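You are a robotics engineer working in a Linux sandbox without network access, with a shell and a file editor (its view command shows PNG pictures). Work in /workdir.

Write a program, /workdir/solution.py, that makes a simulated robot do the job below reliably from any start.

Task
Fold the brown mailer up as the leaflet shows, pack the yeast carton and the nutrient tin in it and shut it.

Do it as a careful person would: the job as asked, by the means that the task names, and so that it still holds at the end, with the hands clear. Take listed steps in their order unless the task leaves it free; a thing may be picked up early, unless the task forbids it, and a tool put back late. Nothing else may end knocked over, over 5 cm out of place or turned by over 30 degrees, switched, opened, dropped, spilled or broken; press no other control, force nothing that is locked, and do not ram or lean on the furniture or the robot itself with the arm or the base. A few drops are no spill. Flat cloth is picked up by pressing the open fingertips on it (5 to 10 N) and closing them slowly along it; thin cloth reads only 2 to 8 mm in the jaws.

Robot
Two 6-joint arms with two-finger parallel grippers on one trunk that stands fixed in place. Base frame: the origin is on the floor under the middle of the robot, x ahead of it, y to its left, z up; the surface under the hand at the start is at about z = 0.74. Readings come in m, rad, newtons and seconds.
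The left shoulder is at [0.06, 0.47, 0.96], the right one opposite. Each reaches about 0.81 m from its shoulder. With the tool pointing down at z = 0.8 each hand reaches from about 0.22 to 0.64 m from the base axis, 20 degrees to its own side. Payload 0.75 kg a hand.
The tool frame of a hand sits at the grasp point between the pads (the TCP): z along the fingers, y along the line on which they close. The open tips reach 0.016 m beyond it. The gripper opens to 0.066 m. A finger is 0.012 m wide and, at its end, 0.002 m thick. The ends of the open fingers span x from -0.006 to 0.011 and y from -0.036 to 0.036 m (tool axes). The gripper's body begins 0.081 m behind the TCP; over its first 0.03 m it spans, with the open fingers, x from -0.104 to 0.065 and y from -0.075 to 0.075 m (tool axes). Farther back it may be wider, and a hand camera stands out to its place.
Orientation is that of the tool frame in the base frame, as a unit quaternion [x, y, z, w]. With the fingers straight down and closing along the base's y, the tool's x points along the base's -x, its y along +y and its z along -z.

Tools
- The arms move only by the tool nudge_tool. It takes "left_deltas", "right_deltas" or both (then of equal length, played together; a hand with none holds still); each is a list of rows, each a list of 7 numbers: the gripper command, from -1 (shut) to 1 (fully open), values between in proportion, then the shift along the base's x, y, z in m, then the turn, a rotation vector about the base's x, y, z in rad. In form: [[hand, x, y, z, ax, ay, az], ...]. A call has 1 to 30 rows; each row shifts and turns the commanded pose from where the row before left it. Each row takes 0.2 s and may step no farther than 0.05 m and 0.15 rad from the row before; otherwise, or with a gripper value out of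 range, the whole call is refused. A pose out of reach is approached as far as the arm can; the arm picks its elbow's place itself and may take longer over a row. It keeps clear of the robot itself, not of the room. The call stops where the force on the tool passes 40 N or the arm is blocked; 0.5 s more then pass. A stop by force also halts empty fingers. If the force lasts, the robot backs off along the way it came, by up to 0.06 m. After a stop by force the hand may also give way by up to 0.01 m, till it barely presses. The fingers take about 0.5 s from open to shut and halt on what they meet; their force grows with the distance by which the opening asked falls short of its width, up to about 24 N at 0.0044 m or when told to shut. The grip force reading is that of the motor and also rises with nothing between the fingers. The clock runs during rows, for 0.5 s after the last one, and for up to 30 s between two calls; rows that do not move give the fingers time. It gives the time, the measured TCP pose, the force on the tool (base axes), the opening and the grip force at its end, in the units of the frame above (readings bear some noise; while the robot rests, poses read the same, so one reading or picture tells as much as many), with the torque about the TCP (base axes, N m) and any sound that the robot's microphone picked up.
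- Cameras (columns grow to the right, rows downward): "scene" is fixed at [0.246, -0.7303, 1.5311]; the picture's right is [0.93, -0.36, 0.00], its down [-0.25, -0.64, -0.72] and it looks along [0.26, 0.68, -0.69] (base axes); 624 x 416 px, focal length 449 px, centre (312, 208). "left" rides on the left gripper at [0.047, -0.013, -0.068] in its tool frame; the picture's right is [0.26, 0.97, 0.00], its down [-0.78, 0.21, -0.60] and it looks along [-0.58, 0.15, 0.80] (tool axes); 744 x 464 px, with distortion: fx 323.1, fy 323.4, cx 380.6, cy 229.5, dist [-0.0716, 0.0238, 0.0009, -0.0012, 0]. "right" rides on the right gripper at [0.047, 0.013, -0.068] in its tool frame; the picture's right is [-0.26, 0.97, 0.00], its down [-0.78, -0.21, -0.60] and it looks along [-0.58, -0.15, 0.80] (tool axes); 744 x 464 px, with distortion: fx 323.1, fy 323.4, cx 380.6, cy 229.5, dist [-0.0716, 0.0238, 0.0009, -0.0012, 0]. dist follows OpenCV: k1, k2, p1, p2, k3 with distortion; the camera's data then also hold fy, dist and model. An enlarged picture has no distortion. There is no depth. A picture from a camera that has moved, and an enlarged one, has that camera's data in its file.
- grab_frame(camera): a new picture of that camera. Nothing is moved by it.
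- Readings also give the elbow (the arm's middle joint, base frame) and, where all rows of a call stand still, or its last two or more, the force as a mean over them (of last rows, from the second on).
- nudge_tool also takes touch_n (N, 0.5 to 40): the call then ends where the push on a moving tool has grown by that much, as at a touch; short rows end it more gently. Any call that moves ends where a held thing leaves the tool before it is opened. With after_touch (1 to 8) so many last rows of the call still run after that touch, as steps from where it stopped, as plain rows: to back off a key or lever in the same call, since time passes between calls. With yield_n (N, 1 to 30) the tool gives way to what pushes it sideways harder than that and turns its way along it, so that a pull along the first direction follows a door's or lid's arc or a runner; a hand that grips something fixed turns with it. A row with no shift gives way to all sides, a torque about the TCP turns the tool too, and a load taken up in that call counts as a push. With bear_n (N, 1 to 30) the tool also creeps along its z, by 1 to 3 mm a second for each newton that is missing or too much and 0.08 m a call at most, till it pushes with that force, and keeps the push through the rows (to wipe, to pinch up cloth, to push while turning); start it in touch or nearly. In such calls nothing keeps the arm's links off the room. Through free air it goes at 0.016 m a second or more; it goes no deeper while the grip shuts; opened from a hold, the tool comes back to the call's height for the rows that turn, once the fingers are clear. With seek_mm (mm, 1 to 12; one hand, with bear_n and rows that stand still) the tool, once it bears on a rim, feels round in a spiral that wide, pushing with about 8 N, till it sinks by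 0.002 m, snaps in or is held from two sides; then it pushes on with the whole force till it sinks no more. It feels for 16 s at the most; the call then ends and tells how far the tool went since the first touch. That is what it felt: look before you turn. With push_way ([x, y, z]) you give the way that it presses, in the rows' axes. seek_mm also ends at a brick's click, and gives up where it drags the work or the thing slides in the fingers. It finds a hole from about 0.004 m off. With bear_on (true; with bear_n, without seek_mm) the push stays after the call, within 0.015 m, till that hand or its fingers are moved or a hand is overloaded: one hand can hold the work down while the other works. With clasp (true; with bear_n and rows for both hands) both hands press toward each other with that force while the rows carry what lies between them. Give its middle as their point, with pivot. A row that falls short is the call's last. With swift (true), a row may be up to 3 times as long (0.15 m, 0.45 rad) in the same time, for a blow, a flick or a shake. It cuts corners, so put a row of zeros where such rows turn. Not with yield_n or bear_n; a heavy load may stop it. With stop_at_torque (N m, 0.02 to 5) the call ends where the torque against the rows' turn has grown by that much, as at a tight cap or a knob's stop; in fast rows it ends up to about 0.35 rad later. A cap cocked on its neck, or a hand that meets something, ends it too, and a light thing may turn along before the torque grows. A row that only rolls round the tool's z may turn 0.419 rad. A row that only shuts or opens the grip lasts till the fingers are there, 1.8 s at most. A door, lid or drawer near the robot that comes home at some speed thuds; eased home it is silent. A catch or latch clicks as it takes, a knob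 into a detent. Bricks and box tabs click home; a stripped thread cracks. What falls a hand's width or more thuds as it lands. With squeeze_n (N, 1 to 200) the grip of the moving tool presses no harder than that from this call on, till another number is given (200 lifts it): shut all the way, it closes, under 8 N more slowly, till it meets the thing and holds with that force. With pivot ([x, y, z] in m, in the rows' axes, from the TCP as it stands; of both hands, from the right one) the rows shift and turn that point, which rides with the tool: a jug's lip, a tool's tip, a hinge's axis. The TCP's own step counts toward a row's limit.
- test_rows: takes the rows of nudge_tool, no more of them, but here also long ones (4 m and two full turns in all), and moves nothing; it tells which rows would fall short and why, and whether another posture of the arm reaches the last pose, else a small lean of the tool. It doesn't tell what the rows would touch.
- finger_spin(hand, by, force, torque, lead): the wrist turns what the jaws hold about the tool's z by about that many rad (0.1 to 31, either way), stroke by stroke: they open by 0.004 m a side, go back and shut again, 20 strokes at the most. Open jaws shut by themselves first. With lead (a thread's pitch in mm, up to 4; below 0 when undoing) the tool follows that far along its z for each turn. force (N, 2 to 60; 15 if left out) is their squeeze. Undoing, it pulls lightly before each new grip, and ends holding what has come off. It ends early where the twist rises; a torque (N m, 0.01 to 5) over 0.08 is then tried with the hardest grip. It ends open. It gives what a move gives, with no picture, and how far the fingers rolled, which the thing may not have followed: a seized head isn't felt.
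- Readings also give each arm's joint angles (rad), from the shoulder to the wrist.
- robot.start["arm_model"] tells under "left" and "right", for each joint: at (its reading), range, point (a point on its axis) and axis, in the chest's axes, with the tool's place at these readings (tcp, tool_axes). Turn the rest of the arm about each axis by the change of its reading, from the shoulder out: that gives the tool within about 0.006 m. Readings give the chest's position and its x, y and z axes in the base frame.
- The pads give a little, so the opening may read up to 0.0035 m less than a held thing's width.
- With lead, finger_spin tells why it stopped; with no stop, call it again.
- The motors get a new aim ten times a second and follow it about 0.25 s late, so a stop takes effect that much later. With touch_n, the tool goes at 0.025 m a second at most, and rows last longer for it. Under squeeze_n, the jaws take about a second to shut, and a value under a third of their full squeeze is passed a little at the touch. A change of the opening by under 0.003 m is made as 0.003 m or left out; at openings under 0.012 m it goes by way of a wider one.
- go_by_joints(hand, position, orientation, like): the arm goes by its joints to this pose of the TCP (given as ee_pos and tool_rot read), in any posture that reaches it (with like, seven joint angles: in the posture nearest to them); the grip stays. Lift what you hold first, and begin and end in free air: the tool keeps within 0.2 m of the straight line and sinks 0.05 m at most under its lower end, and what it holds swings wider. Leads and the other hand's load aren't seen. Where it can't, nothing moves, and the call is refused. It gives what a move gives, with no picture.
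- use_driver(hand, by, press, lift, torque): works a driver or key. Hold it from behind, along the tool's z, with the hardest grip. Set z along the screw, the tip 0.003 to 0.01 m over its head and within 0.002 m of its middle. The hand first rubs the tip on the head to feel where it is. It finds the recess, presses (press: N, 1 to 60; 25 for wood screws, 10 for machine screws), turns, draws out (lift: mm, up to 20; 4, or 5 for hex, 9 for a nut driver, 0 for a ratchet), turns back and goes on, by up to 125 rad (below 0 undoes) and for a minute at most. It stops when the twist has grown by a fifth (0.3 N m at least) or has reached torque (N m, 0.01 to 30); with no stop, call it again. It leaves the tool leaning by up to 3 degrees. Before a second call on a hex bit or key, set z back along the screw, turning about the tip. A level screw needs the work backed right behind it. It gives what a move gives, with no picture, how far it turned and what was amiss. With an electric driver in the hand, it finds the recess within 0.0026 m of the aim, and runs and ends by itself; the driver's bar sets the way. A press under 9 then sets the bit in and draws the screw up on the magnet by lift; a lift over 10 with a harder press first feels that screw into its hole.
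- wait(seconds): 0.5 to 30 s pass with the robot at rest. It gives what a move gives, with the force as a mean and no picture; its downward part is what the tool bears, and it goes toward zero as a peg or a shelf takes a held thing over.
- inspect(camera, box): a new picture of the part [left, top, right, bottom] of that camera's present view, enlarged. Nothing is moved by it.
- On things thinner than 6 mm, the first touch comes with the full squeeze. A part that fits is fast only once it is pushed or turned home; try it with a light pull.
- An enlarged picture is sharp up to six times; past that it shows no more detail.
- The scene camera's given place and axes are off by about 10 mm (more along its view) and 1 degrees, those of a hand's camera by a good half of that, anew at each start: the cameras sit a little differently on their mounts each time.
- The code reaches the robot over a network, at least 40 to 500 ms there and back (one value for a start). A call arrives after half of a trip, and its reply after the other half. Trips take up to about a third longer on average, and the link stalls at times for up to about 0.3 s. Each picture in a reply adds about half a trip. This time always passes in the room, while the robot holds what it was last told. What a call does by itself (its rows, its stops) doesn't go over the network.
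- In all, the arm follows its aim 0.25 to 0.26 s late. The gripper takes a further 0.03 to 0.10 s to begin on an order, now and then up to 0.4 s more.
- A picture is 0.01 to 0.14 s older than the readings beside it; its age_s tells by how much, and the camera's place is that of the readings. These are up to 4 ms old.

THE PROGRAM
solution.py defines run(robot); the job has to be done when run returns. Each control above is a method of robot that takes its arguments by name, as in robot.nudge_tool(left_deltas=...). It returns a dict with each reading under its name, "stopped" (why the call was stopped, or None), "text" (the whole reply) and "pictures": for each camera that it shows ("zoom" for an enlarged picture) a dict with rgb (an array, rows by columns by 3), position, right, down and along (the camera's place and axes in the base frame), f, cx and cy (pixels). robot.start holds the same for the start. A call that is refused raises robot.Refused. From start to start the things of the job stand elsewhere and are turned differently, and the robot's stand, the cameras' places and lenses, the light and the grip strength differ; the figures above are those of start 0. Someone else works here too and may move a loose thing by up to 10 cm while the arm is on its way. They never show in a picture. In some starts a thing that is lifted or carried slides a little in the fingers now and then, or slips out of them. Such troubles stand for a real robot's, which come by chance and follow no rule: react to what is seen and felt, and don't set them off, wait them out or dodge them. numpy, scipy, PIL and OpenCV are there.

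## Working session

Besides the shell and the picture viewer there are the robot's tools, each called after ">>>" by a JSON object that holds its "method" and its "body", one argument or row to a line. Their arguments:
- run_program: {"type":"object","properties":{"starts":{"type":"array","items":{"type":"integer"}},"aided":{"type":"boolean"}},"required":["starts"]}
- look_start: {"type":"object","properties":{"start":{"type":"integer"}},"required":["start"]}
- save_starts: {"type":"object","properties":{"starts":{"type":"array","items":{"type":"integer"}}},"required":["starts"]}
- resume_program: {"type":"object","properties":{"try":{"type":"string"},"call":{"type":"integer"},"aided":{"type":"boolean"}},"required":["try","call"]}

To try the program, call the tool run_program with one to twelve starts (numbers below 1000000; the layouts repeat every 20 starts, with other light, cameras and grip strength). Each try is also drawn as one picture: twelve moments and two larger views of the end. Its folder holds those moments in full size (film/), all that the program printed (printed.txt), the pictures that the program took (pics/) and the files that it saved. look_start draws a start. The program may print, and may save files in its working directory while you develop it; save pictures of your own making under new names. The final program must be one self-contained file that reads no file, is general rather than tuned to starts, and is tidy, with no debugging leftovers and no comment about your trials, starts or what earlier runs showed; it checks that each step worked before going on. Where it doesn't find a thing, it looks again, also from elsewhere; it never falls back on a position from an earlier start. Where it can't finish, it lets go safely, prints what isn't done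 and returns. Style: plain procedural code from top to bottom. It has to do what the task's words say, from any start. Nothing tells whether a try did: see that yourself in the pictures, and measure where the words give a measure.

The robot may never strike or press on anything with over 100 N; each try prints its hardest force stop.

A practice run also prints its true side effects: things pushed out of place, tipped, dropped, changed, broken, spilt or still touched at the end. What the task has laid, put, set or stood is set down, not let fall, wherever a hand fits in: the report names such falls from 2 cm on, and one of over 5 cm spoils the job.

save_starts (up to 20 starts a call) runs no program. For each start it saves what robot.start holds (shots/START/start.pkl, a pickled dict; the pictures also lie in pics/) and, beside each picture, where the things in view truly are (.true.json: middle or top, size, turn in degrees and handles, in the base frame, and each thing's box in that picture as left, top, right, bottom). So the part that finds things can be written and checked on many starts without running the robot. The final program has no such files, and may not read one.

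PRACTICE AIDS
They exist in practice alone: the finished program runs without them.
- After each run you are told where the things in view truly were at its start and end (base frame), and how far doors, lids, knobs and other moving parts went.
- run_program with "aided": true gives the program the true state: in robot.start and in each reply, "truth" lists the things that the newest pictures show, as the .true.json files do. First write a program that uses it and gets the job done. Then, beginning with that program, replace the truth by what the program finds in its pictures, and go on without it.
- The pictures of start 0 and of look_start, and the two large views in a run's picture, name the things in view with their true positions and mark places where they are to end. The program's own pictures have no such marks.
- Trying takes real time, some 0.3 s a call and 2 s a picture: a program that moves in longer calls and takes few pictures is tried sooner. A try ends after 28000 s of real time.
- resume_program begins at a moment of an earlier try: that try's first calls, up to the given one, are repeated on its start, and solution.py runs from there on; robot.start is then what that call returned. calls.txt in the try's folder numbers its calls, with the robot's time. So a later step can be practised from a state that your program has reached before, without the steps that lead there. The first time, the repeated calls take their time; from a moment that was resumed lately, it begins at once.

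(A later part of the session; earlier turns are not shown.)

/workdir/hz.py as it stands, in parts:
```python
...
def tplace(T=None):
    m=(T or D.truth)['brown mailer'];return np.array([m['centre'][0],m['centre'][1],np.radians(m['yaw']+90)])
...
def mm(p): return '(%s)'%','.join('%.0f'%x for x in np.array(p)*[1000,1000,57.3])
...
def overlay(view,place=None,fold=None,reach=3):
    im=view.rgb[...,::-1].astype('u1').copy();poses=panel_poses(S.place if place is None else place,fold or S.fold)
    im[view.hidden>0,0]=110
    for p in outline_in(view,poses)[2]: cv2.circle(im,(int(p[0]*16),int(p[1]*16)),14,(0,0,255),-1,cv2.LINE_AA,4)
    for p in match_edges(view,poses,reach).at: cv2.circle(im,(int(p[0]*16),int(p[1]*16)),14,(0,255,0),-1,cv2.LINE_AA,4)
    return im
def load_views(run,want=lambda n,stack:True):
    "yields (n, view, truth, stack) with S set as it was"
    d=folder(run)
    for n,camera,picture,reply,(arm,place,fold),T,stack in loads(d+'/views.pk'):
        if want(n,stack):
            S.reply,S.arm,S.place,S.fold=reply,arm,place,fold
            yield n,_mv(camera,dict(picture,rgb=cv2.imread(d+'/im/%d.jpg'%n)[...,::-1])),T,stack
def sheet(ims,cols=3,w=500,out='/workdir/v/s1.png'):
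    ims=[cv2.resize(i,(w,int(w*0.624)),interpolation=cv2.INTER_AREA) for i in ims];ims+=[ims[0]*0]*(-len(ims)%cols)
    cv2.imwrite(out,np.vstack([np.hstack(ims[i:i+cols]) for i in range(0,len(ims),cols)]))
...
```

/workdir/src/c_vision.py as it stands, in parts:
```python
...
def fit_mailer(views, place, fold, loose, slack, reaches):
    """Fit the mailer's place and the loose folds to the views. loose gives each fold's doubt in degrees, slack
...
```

```bash
cd /workdir && ls && ls runs/064_start120 && cat runs/064_start120/dbg.txt | head -100 && cat src/d_prepare.py
```

```text
__pycache__
ba.py
batch_stub.py
build.py
cal1.py
cal2.py
chk.py
dev.py
ed.py
ends.py
eq.py
final.py
final_063.py
fitj.py
fitj2.py
fitj3.py
flt.sh
hz.py
kin.py
lg.py
pics
rect.py
runs
sh.sh
shots
sm.sh
solution.py
src
src_bak1
src_bak2
src_bak3
src_bak4
src_bak5
src_bak6
st.py
start0
sv.py
t1.py
t10.py
t11.py
t12.py
t13.py
t14.py
t15.py
t16.py
t17.py
t2.py
t20.py
t21.py
t22.py
t23.py
t24.py
t25.py
t26.py
t3.py
t4.py
t5.py
t6.py
t7.py
t8.py
t9.py
tools_sheet.py
top.py
v
vis.py
calls.txt
dbg.txt
film
film.png
im
log.pk
marks.pk
pics
printed.txt
solution.py
views.pk
#2 == calibrate_arms t=3
#24 CAL False [0 0 0 0 0 0] [0 0 0 0 0 0] (27,-3,-4)
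#46 CAL False [0 0 0 0 0 0] [0 0 0 0 0 0] (25,-3,-4)
#68 CAL False [0 0 0 0 0 0] [0 0 0 0 0 0] (28,-5,-4)
#68 UNFINISHED the cameras' views of the flat mailer did not agree calibrate_arms:71 l[-83 206 73]g66/0 r[ 15 -183  68]g66/0
#68 WITHDRAW
#76 == end t=119


# ---------------------------------------------------------------- keeping track of the mailer

# Places (x, y, turn) of the mailer at which both arms reach what a step needs.
NEAR_PLACE = np.array([0.332, 0.07, 0])
FAR_PLACE = np.array([0.383, 0.125, 0])
LEFT_PLACE = np.array([0.33, 0.15, 0])
MID_PLACE = np.array([0.36, 0.09, 0])

# The left hand's fingertip place (u, v, z), heading and lean for each calibration view; the right hand mirrors them.
SURVEY = (((-0.05, 0.16, 0.13), -45, (0, 0)), ((-0.06, 0.13, 0.07), 0, (-15, -25)),
          ((0.04, 0.19, 0.08), -90, (25, 10)), ((0.12, 0.13, 0.10), -150, (10, -10)),
          ((0.05, 0.13, 0.07), -100, (-15, -25)), ((0.0, 0.2, 0.07), -70, (5, -40)))


def grip_pose(heading, lean=(0, 0)):
    """An attitude given in the mailer's frame."""
    return box_axes() @ attitude(heading, lean)


def viewing(hand, target, bearing, distance=0.38):
    """The pose from which the hand's camera, looking along bearing, sees the target clear of the fingers."""
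    s = SIDE[hand]
    R = turn(UP * np.radians(bearing - 10 * s)) @ attitude(0, (12, 0))
    camera, sight = np.array([(0.047, -0.013 * s, -0.084), (-0.40, 0.11 * s, 0.91)])
    return dict(p=target - R @ (camera + distance * sight), R=R, gap=OPEN, load=NO_LOAD)


def overlooking(hand, bearing=80):
    x, y = np.clip(S.place[:2], (0.33, 0.03), (0.42, 0.2))
    return viewing(hand, np.array([x, y + 0.05 * SIDE[hand], TABLE]), -SIDE[hand] * bearing)


def look_from_both(poses):
    follow({hand: route(hand, pose) for hand, pose in poses.items()}, rest=4)
    return [look(hand) for hand in HANDS]


def man_posts():
    """Bring each arm whose commanded pose has become uncertain to its post above the mailer."""
    for hand in HANDS:
        if S.arm[hand].adrift:
            with suppress(Unfinished):
                move(hand, overlooking(hand))
            with suppress(S.robot.Refused):
                take_post(hand, overlooking(hand))


def locate_blank():
    for bearing in (60, 85, 45):
        views = look_from_both({hand: overlooking(hand, bearing) for hand in HANDS})
        place = find_blank(views + [look("scene")])
        fit = fit_mailer(views, place, S.fold, {}, (0.02, 0.006, 0.03), (30, 20, 12, 8, 5, 3))
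        if fit.count > 150 and fit.share > 0.6:
            S.place = fit.place
            return
    raise Unfinished("the flat mailer was not found")


def calibrate_arms():
    middle = np.r_[NEAR_PLACE[:2], TABLE]
    for _ in range(3):
        locate_blank()
        views = []
        for (u, v, z), heading, (ahead, aside) in SURVEY:
            views += look_from_both({hand: dict(p=middle + (u, s * v, z), R=attitude(s * heading, (ahead, s * aside)))
                                     for hand, s in SIDE.items()})
        if fit_arms(views):
            return
    raise Unfinished("the cameras' views of the flat mailer did not agree")


def judge(views, changed, free):
    """The better of two fits: one that starts from the expected folds, one from those that a search finds."""
    place = search_place(views, S.place, S.fold)
    found = search_folds(views, place, S.fold, changed)
    starts = [found] + [S.fold] * any(abs(found[name] - S.fold[name]) > 8 for name in changed)
    loose = dict.fromkeys([*changed, *free], 3)
    fits = [fit_mailer([copy(view) for view in views], place, fold, loose, (0.006, 0.0007, 0.003), (12, 8, 5, 3, 3))
            for fold in starts]
    return fits[-1] if fits[-1].share > fits[0].share + 0.03 else fits[0]


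def examine(*changed):
    """Measure the mailer's place and the folds that may have changed; if the views don't fit, from elsewhere."""
    free = ["front", "back", "lid"] if S.fold["left inner"] < 80 else ["lid"]
    locked = [f"{hand} {name}" for hand in HANDS for name in ("outer", "top") if S.fold[hand + " inner"] > 80]
    changed = [name for name in changed if name not in locked]
    man_posts()
    for bearing in (80, 55, 100):
        views = look_from_both({hand: overlooking(hand, bearing) for hand in HANDS})
        fit = judge(views, changed + free * (bearing != 80), free)
        if fit.count > 60 and fit.share > 0.56:
            S.place, S.fold = fit.place, fit.fold
            return
    raise Unfinished("the mailer does not look as it should")


def check_unmoved(hand, unsure=()):
    """Make sure by this hand's camera that nobody has moved the mailer. Returns the view and the folds that fit it."""
    views = [look(hand)]
    fold = search_folds(views, S.place, S.fold, unsure)
    here, elsewhere = misfit(views, S.place, fold), misfit(views, search_place(views, S.place, fold), fold)
    if here > 1.5 * elsewhere + 0.035 * len(views[0].rays):
        raise Unfinished("the mailer has been moved")
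    return views, fold


def glance(hand, loose):
    """Correct the mailer's place, and the loose folds, by what this hand's camera sees."""
    views, fold = check_unmoved(hand, [name for name in loose if loose[name] > 10])
    fit = fit_mailer(views, S.place, fold, loose, (0.003, 0.0003, 0.002), (16, 10, 6, 4, 3))
    if fit.count > 60 and fit.share > 0.6:
        S.place, S.fold = fit.place, fit.fold


def withdraw():
    """Let go and draw back into free air: first the hand at work, then the one that holds the mailer down."""
    for hand in (S.busy, OTHER[S.busy]):
        opened = dict(S.arm[hand].goal, gap=min(S.reply[hand + "_finger_gap"] + 0.02, OPEN), load=NO_LOAD)
        free = backed(opened, np.clip(TABLE + 0.2 - opened["p"][2], 0.03, 0.07), step=0.015)
        with suppress(Unfinished):
            move(hand, dict(load=NO_LOAD), opened, rest=3)
        for stop in (free, lifted(free, 0.05), overlooking(hand)):
            with suppress(Unfinished):
                move(hand, stop, squeeze_n=200)
    man_posts()


def attempt(step, *arguments):
    try:
        step(*arguments)
    except Unfinished as trouble:
        print(f"Drawing back, as {trouble}.")
        withdraw()
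```

```bash
cd /workdir && cat src/c_vision.py && cat hz.py
```

```text
# ---------------------------------------------------------------- seeing

def box_corners(x, y, z):
    return np.array([(a, b, c) for a in x for b in y for c in z], float)


def hand_hulls(gap):
    """Convex pieces of a hand, measured from the middle between its fingertips: two fingers, then the body."""
    fingers = [np.vstack([box_corners((-wide, wide), (s * gap / 2, s * (gap / 2 + thick)), (z,))
                          for z, wide, thick in ((0, 0.006, 0.003), (-0.066, 0.03, 0.028), (-0.097, 0.035, 0.045))])
               for s in (1, -1)]
    return fingers + [box_corners((-0.104, 0.065), (-0.075, 0.075), (-0.097, -0.16)),
                      box_corners((-0.05, 0.05), (-0.05, 0.05), (-0.16, -0.25))]


def pixels(view, points):
    x, y, z = np.moveaxis((points - view.origin) @ view.axes, -1, 0)
    x, y = x / np.maximum(z, 1e-3), y / np.maximum(z, 1e-3)
    r = np.minimum(x * x + y * y, 2.5)
    k1, k2, p1, p2, _ = view.dist
    gain = 1 + k1 * r + k2 * r * r
    bent = np.stack([x * gain + 2 * p1 * x * y + p2 * (r + 2 * x * x),
                     y * gain + 2 * p2 * x * y + p1 * (r + 2 * y * y)], -1)
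    return np.where(z[..., None] > 0.01, bent * view.K.diagonal()[:2] + view.K[:2, 2], -999)


def rays_through(view, points):
    flat = cv2.undistortPointsIter(points.reshape(-1, 1, 2).astype(float), view.K, view.dist, None, None, (3, 12, 1e-6))
    return np.c_[flat[:, 0], np.ones(len(flat))] @ view.axes.T


def pick(image, points, outside=0):
    points = np.atleast_2d(points.T).T.astype(np.float32)
    grid = points if points.ndim == 3 else points[:, None]
    values = cv2.remap(image, grid[..., 0], grid[..., 1], cv2.INTER_LINEAR, borderValue=outside)
    return values if points.ndim == 3 else values[:, 0]


def camera_pose(view, offset, mount):
    p, R, _ = forward(S.arm[view.camera], view.q + offset)
    return p + R @ (view.seat + mount[:3]), R @ turn(mount[3:]) @ view.seat_axes


def make_view(camera, picture):
    """A picture with its camera's best known pose, a measure of brownness and a mask of the hands."""
    rgb = np.float32(picture["rgb"])
    r, g, b = np.moveaxis(cv2.blur(rgb, (3, 3)), -1, 0)
    tint = (r - b) / (r + b + 20)
    grey = S.neutral.setdefault(camera, np.percentile(tint, 25))
    card = (tint > grey + 0.12) & (g > 0.5 * r) & (g < 1.08 * r) & (g - b > 0.3 * (r - g))
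    glare = (r > 245) & ~card
    view = SimpleNamespace(
        camera=camera, rgb=picture["rgb"], origin=np.array(picture["position"]),
        axes=Rotation.from_matrix(np.c_[picture["right"], picture["down"], picture["along"]]).as_matrix(),
        K=np.array([[picture["f"], 0, picture["cx"]], [0, picture.get("fy", picture["f"]), picture["cy"]], [0, 0, 1]]),
        dist=np.array(picture.get("dist", np.zeros(5))),
        brown=np.minimum(rgb[..., 0], 20 + 5 * np.clip(rgb[..., 0] - rgb[..., 2], 0, None)),
        card=card.astype(np.uint8), hidden=np.zeros(card.shape, np.uint8))
    if camera in HANDS:
        p, R = read_pose(camera)
        view.q, view.seat, view.seat_axes = motors(camera), (view.origin - p) @ R, R.T @ view.axes
        view.origin, view.axes = camera_pose(view, S.arm[camera].offset, S.arm[camera].mount)
    for hand in HANDS:
        p, R = true_pose(hand)
        for hull in hand_hulls(S.reply[hand + "_finger_gap"])[:2 if hand == camera else 4]:
            cloud = np.vstack([hull[:, None] * share + hull * (1 - share) for share in (0.25, 0.5)]).reshape(-1, 3)
            corners = pixels(view, cloud @ R.T + p)
            corners = corners[corners[:, 0] != -999]
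            if len(corners):
                outline = cv2.convexHull(np.clip(corners, -4000, 4000).astype(np.int32))
                cv2.fillConvexPoly(view.hidden, outline, 1)
                cv2.polylines(view.hidden, [outline], True, 1, 14)
    rows, columns = (2 + 5 * index for index in np.nonzero((view.hidden | glare)[2::5, 2::5] == 0))
    view.rays = rays_through(view, np.c_[columns, rows])
    view.on_card, view.shade = card[rows, columns], np.log(r[rows, columns] + 10)
    return view


def look(camera):
    return make_view(camera, S.robot.grab_frame(camera=camera)["pictures"][camera])


def outline_in(view, poses):
    """The edge samples that show against the room: their panel, place on it, pixel, direction and outward normal."""
    R, at = poses[0][EDGES.panel], placed(poses, EDGES.panel, EDGES.at)
    along, out = (np.einsum("nij,nj->ni", R, part) for part in (EDGES.along, EDGES.out))
    sight = (view.origin - at) / np.linalg.norm(view.origin - at, axis=1)[:, None]
    facing = np.sum(sight * R[:, :, 2], 1)
    face = EDGES.at + np.outer(np.sign(facing) * EDGES.cut, UP * BOARD / 2)
    lit = EDGES.cut & (out[:, 2] > 0.4) & (np.sum(sight * out, 1) > 0)  # a cut that faces up is as bright as the card
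    corner = np.where(lit[:, None], face * (1, 1, -1), face)
    at = placed(poses, EDGES.panel, corner)
    p = pixels(view, at)
    tangent = pixels(view, at + 1e-4 * along) - p
    tangent /= np.linalg.norm(tangent, axis=1)[:, None] + 1e-12
    normal = tangent[:, ::-1] * (1, -1)
    normal *= np.sign(np.sum(normal * (pixels(view, at + 1e-4 * out) - p), 1))[:, None]
    inside = cast(view.origin, placed(poses, EDGES.panel, face - 0.0025 * EDGES.out) - view.origin, poses)
    free = pick(view.hidden, p, outside=1) == 0
    free &= np.where(EDGES.cut, (inside == EDGES.panel) & (np.abs(facing) > 0.1), inside >= 0)
    for beyond in (1.5, 4):
        free &= cast(view.origin, rays_through(view, p + beyond * normal), poses) < 0
    return EDGES.panel[free], corner[free], p[free], tangent[free], normal[free]


def match_edges(view, poses, reach):
    """Find the card's rim in the picture, within reach pixels of where it should show."""
    panel, corner, p, tangent, normal = outline_in(view, poses)
    if not len(panel):
        return SimpleNamespace(panel=panel, corner=corner, at=p, normal=normal, sought=panel)
    steps = np.arange(-reach - 2, reach + 2.1, 0.5)
    line = p[:, None] + normal[:, None] * steps[:, None]
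    profile = sum(pick(view.brown, line + tangent[:, None] * aside) for aside in (-1.5, 0, 1.5)) / 3
    drop = (profile[:, :-4] - profile[:, 4:]) * (pick(view.hidden, line[:, 2:-2], outside=1) == 0)
    best = np.clip(np.argmax(drop * (1 - 0.3 * (steps[2:-2] / reach) ** 2), 1), 1, drop.shape[1] - 2)
    a, b, c = (drop[np.arange(len(best)), best + k] for k in (-1, 0, 1))
    shift = steps[best + 2] - 0.35 + 0.5 * np.clip(0.5 * (a - c) / np.minimum(a - 2 * b + c, -1e-6), -1, 1)
    found = b > 12
    at = p + normal * shift[:, None]
    return SimpleNamespace(panel=panel[found], corner=corner[found], at=at[found], normal=normal[found], sought=panel)


def fit_mailer(views, place, fold, loose, slack, reaches):
    """Fit the mailer's place and the loose folds to the views. loose gives each fold's doubt in degrees, slack
    that of the place and of the cameras' positions and axes. The views keep their fitted poses."""
    names = list(loose)
    doubt = np.r_[slack[0], slack[0], 6 * slack[0], [loose[name] for name in names],
                  np.tile(np.repeat(slack[1:], 3), len(views))]
    given = [(view.origin, view.axes) for view in views]

    def apply(x):
        for view, (origin, axes), change in zip(views, given, x[3 + len(names):].reshape(-1, 6)):
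            view.origin, view.axes = origin + change[:3], turn(change[3:]) @ axes
        return place + x[:3], {**fold, **{name: fold[name] + change for name, change in zip(names, x[3:])}}

    def misses(x):
        poses = panel_poses(*apply(x * doubt))
        return np.concatenate([np.sum((pixels(view, placed(poses, m.panel, m.corner)) - m.at) * m.normal, 1)
                               for view, m in zip(views, matches)])

    x = np.zeros(len(doubt))
    for reach in reaches:
        poses = panel_poses(*apply(x * doubt))
        matches = [match_edges(view, poses, reach) for view in views]
        miss = misses(x)
        J = np.array([(misses(x + 1e-3 * unit) - miss) / 1e-3 for unit in np.eye(len(x))]).T
        step = np.zeros(len(x))
        for width in (0.7, 0.5, 0.3, 0.2):
            weight = 0.25 / (1 + ((miss + J @ step) / (reach * width)) ** 2) ** 2
            step = -np.linalg.solve(J.T @ (J * weight[:, None]) + np.eye(len(x)), J.T @ (weight * miss) + x)
        x = x + step
    near = np.abs(misses(x)) < 1.5
    place, fold = apply(x * doubt)
    sought = sum(len(m.sought) for m in matches)
    return SimpleNamespace(place=place, fold=fold, count=near.sum(), share=near.sum() / max(1, sought))


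def misfit(views, place, fold, shaded=False):
    """How badly the mailer, so placed and folded, explains the views: it should cover what is brown
    and, if shaded, show each panel in one shade."""
    poses, total = panel_poses(place, fold), 0.0
    for view in views:
        panel = cast(view.origin, view.rays, poses)
        total += np.sum((panel >= 0) != view.on_card)
        for number in range(len(NAMES) * shaded):
            shade = view.shade[(panel == number) & view.on_card]
            total += np.minimum(4 * np.abs(shade - shade.mean()), 0.8).sum() if len(shade) else 0
    return total


def search_place(views, place, fold):
    best = misfit(views, place, fold)
    for step in (0.03, 0.015, 0.007, 0.003):
        while True:
            near = [place + way * step * (1, 1, 6) for way in np.vstack([np.eye(3), -np.eye(3)])]
            scores = [misfit(views, other, fold) for other in near]
            if min(scores) > best - 4:
                break
            place, best = near[np.argmin(scores)], min(scores)
    return place


def search_folds(views, place, fold, names):
    """Try each named fold through its range; it leaves what is expected only for a clearly better fit."""
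    expected = fold
    for changes in (np.arange(-120, 121, 8), np.arange(-12, 13, 3)):
        for name in names:
            angles = np.unique(np.clip(fold[name] + changes, 0, 104))
            scores = [misfit(views, place, {**fold, name: angle}, "ear" in name) + 0.15 * abs(angle - expected[name])
                      for angle in angles]
            fold = {**fold, name: angles[np.argmin(scores)]}
    return {name: expected[name] if "ear" in name and abs(angle - expected[name]) < 27 else angle
            for name, angle in fold.items()}


def find_blank(views):
    """Search the table for the flat blank's shape."""
    cell = 0.004
    x, y = np.meshgrid(np.arange(-0.2, 0.9, cell), np.arange(-0.7, 0.7, cell), indexing="ij")
    votes = np.zeros(x.shape, np.float32)
    for view in views:
        p = pixels(view, np.stack([x, y, np.full(x.shape, TABLE)], -1))
        trust = 1 if view.camera in HANDS else 0.3
        votes += trust * np.where(pick(view.card, p), 1, -0.5) * (pick(view.hidden, p, outside=1) == 0)
    around = np.stack(np.meshgrid(*[np.arange(-80, 81) * cell] * 2, 0, indexing="ij"), -1)[:, :, 0]
    best = (-np.inf, None)
    for yaw in np.radians(np.arange(-90, 91, 3)):
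        shape = (panel_at(around @ turn(UP * yaw)) >= 0).astype(np.float32)
        score = cv2.matchTemplate(votes, 1.5 * shape - 0.5 * cv2.dilate(shape, np.ones((11, 11))), cv2.TM_CCORR)
        i, j = np.unravel_index(score.argmax(), score.shape)
        if score[i, j] > best[0]:
            best = (score[i, j], np.array([x[i + 80, 0], y[0, j + 80], yaw]))
    return best[1]


def fit_arms(views):
    """From views of the flat blank, find each arm's joint offsets, each camera's seat and the blank's place."""
    seen = []
    for view in views:
        fit = fit_mailer([view], S.place, S.fold, {}, (1e-6, 0.02, 0.1), (40, 30, 20, 12, 8, 5, 3, 3))
        if fit.count > 120 and fit.share > 0.75:
            seen.append(view)
    if min(sum(view.camera == hand for view in seen) for hand in HANDS) < 4:
        return False
    doubt = np.r_[np.tile(np.r_[0.012, 0.008, 0.008, 0.03, 0.015, 0.02, [0.004] * 3, [0.008] * 3], 2), 0.02, 0.02, 0.05]
    middle = spot(0, 0)

    def misses(x):
        y, parts = x * doubt, [0.4 * x]
        for view in seen:
            own = y[12 * HANDS.index(view.camera):]
            origin, axes = camera_pose(view, own[:6], own[6:12])
            moved = turn(UP * y[26])
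            error = turn_between(moved @ view.axes, axes)
            shift = origin - (middle + moved @ (view.origin - middle) + (y[24], y[25], 0))
            parts += [1000 * (shift + np.cross(error, 0.13 * axes[:, 2])), 100 * error]
        return np.concatenate(parts)

    fit = least_squares(misses, np.zeros(27), loss="soft_l1")
    if np.percentile(np.abs(fit.fun), 90) > 1.3:
        return False
    y = fit.x * doubt
    for hand, own in zip(HANDS, y[:24].reshape(2, 12)):
        arm = S.arm[hand]
        arm.offset, arm.mount = own[:6], own[6:]
        arm.goal = dict(arm.goal, **dict(zip("pR", forward(arm, arm.q + arm.offset))))
    S.place = S.place + y[24:]
    return True
"""dev harness: loads src/*.py as one module, counts calls, keeps truth, logs to dbg.txt, snapshots state before each step"""
import os
for k in('OMP_NUM_THREADS','OPENBLAS_NUM_THREADS'): os.environ.setdefault(k,'1')
import glob, pickle, copy, types, sys, numpy as np, cv2, time, traceback
cv2.setNumThreads(1)
np.set_printoptions(precision=1,suppress=True,linewidth=170)
C=types.ModuleType('core');sys.modules['core']=C
for f in sorted(glob.glob('/workdir/src/*.py')): exec(compile(open(f).read(),f,'exec'),C.__dict__)
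globals().update({k:v for k,v in C.__dict__.items() if not k.startswith('__') and k!='run'})
D=types.SimpleNamespace(n=0,truth={},seen=[],live=False,fix=False,spy=False,depth=0)
def log(*a):
    if D.live: print('#%d'%D.n,*a,file=open('dbg.txt','a'))
def dump(f,x):
    if D.live: pickle.dump(x,open(f,'ab'))
def loads(f):
    with open(f,'rb') as h:
        while 1:
            try: yield pickle.load(h)
            except EOFError: return
def slim(r): return {k:v for k,v in r.items() if k not in('pictures','truth','text')}
class Proxy:
    def __init__(s,r): s.r=r;s.start=r.start;s.Refused=r.Refused;upd(r.start);D.live=True
    def __getattr__(s,k):
        def f(**kw):
            try: r=getattr(s.r,k)(**kw)
            except s.r.Refused as e: D.n+=1;log('REFUSED',k,str(e)[:200]);raise
            D.n+=1;upd(r)
            if r.get('stopped'): log('STOP',r['stopped'][:150])
            for l in r['text'].split('\n'):
                if any(w in l.lower() for w in('sound','click','thud','short','heard','out of reach')): log('TXT',l[:200])
            if k=='nudge_tool': dump('log.pk',(D.n,{h:dict(goal=a.goal,told=a.told,sag=a.sag,way=a.way,q=a.q,offset=a.offset) for h,a in S.arm.items()},slim(r),[h for h in HANDS if h+'_deltas' in kw],S.place))
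            return r
        return f
def upd(r):
    if r.get('truth'):
        for t in r['truth']: D.truth[t['name'].replace('brown mailer ','')]=dict(t,n=D.n)
        D.seen=[t['name'].replace('brown mailer ','') for t in r['truth']]
_mv=C.make_view
def _make_view(camera,picture):
    if D.live:
        os.makedirs('im',exist_ok=True);cv2.imwrite('im/%d.jpg'%D.n,picture['rgb'][...,::-1],[1,96,cv2.IMWRITE_JPEG_SAMPLING_FACTOR,0x111111])
        dump('views.pk',(D.n,camera,dict(picture,rgb=None),slim(S.reply),(S.arm,S.place,S.fold),D.truth,[f.name for f in traceback.extract_stack() if '/src/' in f.filename]))
    return _mv(camera,picture)
C.make_view=_make_view
def folder(run): return glob.glob('/workdir/runs/%03d_start%s'%(int(str(run).split('.')[0]),(str(run).split('.')+['*'])[1]))[0]
def marks(run): return list(loads(folder(run)+'/marks.pk'))
def start(robot,run=None,n=None):
    S.robot=Proxy(robot);S.reply=robot.start
    if run is None: return S.robot
    st=[m for m in marks(run) if m['n']==n][0]
    S.__dict__.update(st['S']);D.n=st['n'];D.truth=st['truth']
    if abs(robot.start['time']-S.reply['time'])>20: print('RESUME MISMATCH',D.n,robot.start['time'],S.reply['time'])
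def mark(label):
    st={k:v for k,v in S.__dict__.items() if k!='robot'};st['reply']=slim(S.reply);st['heard']=''
    dump('marks.pk',dict(S=st,n=D.n,truth=D.truth,label=label));log('==',label,'t=%d'%S.reply['time'])
TN={'front':'front wall','back':'back wall','lid':'lid','tuck':'tuck flap'}
for h in HANDS: TN.update({h+' front ear':h+' front ear',h+' back ear':h+' back ear',h+' wing':h+' lid wing',h+' outer':h+' outer wall',h+' top':h+' wall top',h+' inner':h+' inner wall'})
SH={n:{'front':'F','back':'B','lid':'Lid','tuck':'Tk'}.get(n,''.join(w[0] for w in n.split())) for n in TN}
def tplace(T=None):
    m=(T or D.truth)['brown mailer'];return np.array([m['centre'][0],m['centre'][1],np.radians(m['yaw']+90)])
def tfold(T=None):
    T=T or D.truth;return {n:T[t]['now'] if t in T else 0 for n,t in TN.items()}
def mm(p): return '(%s)'%','.join('%.0f'%x for x in np.array(p)*[1000,1000,57.3])
def angs():
    "true folds that changed since last told"
    if 'brown mailer' not in D.truth: return ''
    f=tfold();old=getattr(D,'old',None) or dict.fromkeys(f,0);ch=[n for n in f if abs(f[n]-old[n])>2.5];D.old={n:f[n] if n in ch else old[n] for n in f};m=D.truth['brown mailer']
    return ' '.join('%s=%.0f'%(SH[n],f[n]) for n in ch)+' @'+mm(tplace())+(' tilt%s'%m['tilt'] if m['tilt'] else '')
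def local(p): return (p-spot(0,0))@box_axes()
def hand_str(h): return h[0]+str((local(true_pose(h)[0])*1000).round().astype(int)).replace('  ',' ')+'g%.0f/%.0f'%(S.reply[h+'_finger_gap']*1000,S.reply[h+'_finger_force'])
def overlay(view,place=None,fold=None,reach=3):
    im=view.rgb[...,::-1].astype('u1').copy();poses=panel_poses(S.place if place is None else place,fold or S.fold)
    im[view.hidden>0,0]=110
    for p in outline_in(view,poses)[2]: cv2.circle(im,(int(p[0]*16),int(p[1]*16)),14,(0,0,255),-1,cv2.LINE_AA,4)
    for p in match_edges(view,poses,reach).at: cv2.circle(im,(int(p[0]*16),int(p[1]*16)),14,(0,255,0),-1,cv2.LINE_AA,4)
    return im
def load_views(run,want=lambda n,stack:True):
    "yields (n, view, truth, stack) with S set as it was"
    d=folder(run)
    for n,camera,picture,reply,(arm,place,fold),T,stack in loads(d+'/views.pk'):
        if want(n,stack):
            S.reply,S.arm,S.place,S.fold=reply,arm,place,fold
            yield n,_mv(camera,dict(picture,rgb=cv2.imread(d+'/im/%d.jpg'%n)[...,::-1])),T,stack
def sheet(ims,cols=3,w=500,out='/workdir/v/s1.png'):
    ims=[cv2.resize(i,(w,int(w*0.624)),interpolation=cv2.INTER_AREA) for i in ims];ims+=[ims[0]*0]*(-len(ims)%cols)
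    cv2.imwrite(out,np.vstack([np.hstack(ims[i:i+cols]) for i in range(0,len(ims),cols)]))
def wrap(name,before=None,after=None):
    f=getattr(C,name,None)
    if not f: return
    def g(*a,**k):
        if before: before(*a)
        try: r=f(*a,**k)
        except Unfinished as e:
            if not getattr(e,'told',0): e.told=1;log('UNFINISHED',e,' '.join(x.name+':%d'%x.lineno for x in traceback.extract_tb(e.__traceback__) if '/src/' in x.filename),*map(hand_str,HANDS))
            raise
        if after: after(r,*a)
        return r
    setattr(C,name,g);globals()[name]=g
STEPS='calibrate_arms clear_away break_back break_front raise_front raise_back fold_ear lift_side lock_side set_lid_upright pack square_wing square_tuck lower_lid finish_lid'.split()
def _spy(h):
    if D.live and D.spy: C.look(h);C.look('scene');log('   spy',hand_str(h),angs())
C.spy=_spy
def instrument():
    for k in STEPS: wrap(k,lambda *a,k=k:mark(' '.join([k]+[x for x in a if isinstance(x,str)])))
    wrap('seat_side',lambda h:mark('seat '+h))
    wrap('fit_mailer',None,lambda r,*a:setattr(D,'fit',r));wrap('judge',None,lambda r,*a:setattr(D,'fit',r))
    def est(names): return ' '.join('%s=%.0f'%(SH[n],D.fit.fold[n]) for n in names)+' n%d/%.2f'%(D.fit.count,D.fit.share)+(' e'+mm(D.fit.place-tplace()) if D.truth else mm(D.fit.place))
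    def exam(r,*names):
        log('EXAM',est(dict.fromkeys(names+('front','back','lid'))),'| true',angs())
        if D.truth:
            bad=[n for n,a in tfold().items() if abs(a-S.fold[n])>10 and D.truth.get(TN[n],{}).get('n',0)>=D.n-1]
            if bad: log('MISS',*['%s=%.0f(%.0f)'%(SH[n],S.fold[n],tfold()[n]) for n in bad])
            if D.fix: S.fold.update({n:tfold()[n] for n in bad})
    wrap('examine',None,exam)
    wrap('glance',lambda *a:setattr(D,'was',S.place),lambda r,h,loose={}:log(' glance',est(loose),'d'+mm(S.place-D.was),'|',angs()))
    wrap('fit_arms',None,lambda r,*a:log('CAL',r,*[(S.arm[h].offset*1000).round().astype(int) for h in HANDS],mm(S.place-tplace()) if D.truth else ''))
    def good(r,view,name):
        t=D.truth.get(name);log(' good',name[-6:],view.camera,None if r is None else mm(r),t and ('true',mm([*t['centre'][:2],np.radians(t['yaw'])]),t['foot_top_z'][0],t['tilt']))
    wrap('good_in',None,good)
    wrap('take',None,lambda r,name:log(' took',r,hand_str(GOODS[name].hand)))
    wrap('withdraw',lambda:log('WITHDRAW'))
    wrap('man_posts',lambda:any(a.adrift for a in S.arm.values()) and log('posts'))
    def spy(r,h,*a):
        if D.spy and len(a)>3: C.look(h);log('  ',[f.name+':%d'%f.lineno for f in traceback.extract_stack() if '/src/' in f.filename][-1],hand_str(h),angs())
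    wrap('work',None,spy);wrap('move',None,spy)
def guarded(f):
    def run(robot):
        if robot: instrument()
        try: f(robot)
        except Unfinished as e: print('UNFINISHED',e)
        except Exception: log(traceback.format_exc());print(traceback.format_exc()[-400:])
        if robot: mark('end')
    return run
```

```bash
cd /workdir && cat > /tmp/t.py <<'E'
from hz import *
import hz
vs=[];ims=[]
for n,v,T,st in load_views('64.120',lambda n,s:n<=24 and 'locate_blank' not in s):
    f=fit_mailer([v], S.place, S.fold, {}, (1e-6, 0.02, 0.1), (40, 30, 20, 12, 8, 5, 3, 3))
    print(n,v.camera,f.count,round(f.share,2),mm(S.place),mm(tplace(T)))
    ims.append(overlay(v))
sheet(ims,3,560)
E
python3 - < /tmp/t.py
```

```text
8 left 119 0.28 (363,52,-14) (336,55,-10)
9 right 362 1.0 (363,52,-14) (336,55,-10)
11 left 311 1.0 (363,52,-14) (336,55,-10)
12 right 348 1.0 (363,52,-14) (336,55,-10)
14 left 66 0.26 (363,52,-14) (336,55,-10)
15 right 273 1.0 (363,52,-14) (336,55,-10)
17 left 413 0.99 (363,52,-14) (336,55,-10)
18 right 296 0.99 (363,52,-14) (336,55,-10)
20 left 93 0.27 (363,52,-14) (336,55,-10)
21 right 275 0.99 (363,52,-14) (336,55,-10)
23 left 226 0.66 (363,52,-14) (336,55,-10)
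24 right 309 0.99 (363,52,-14) (336,55,-10)
```

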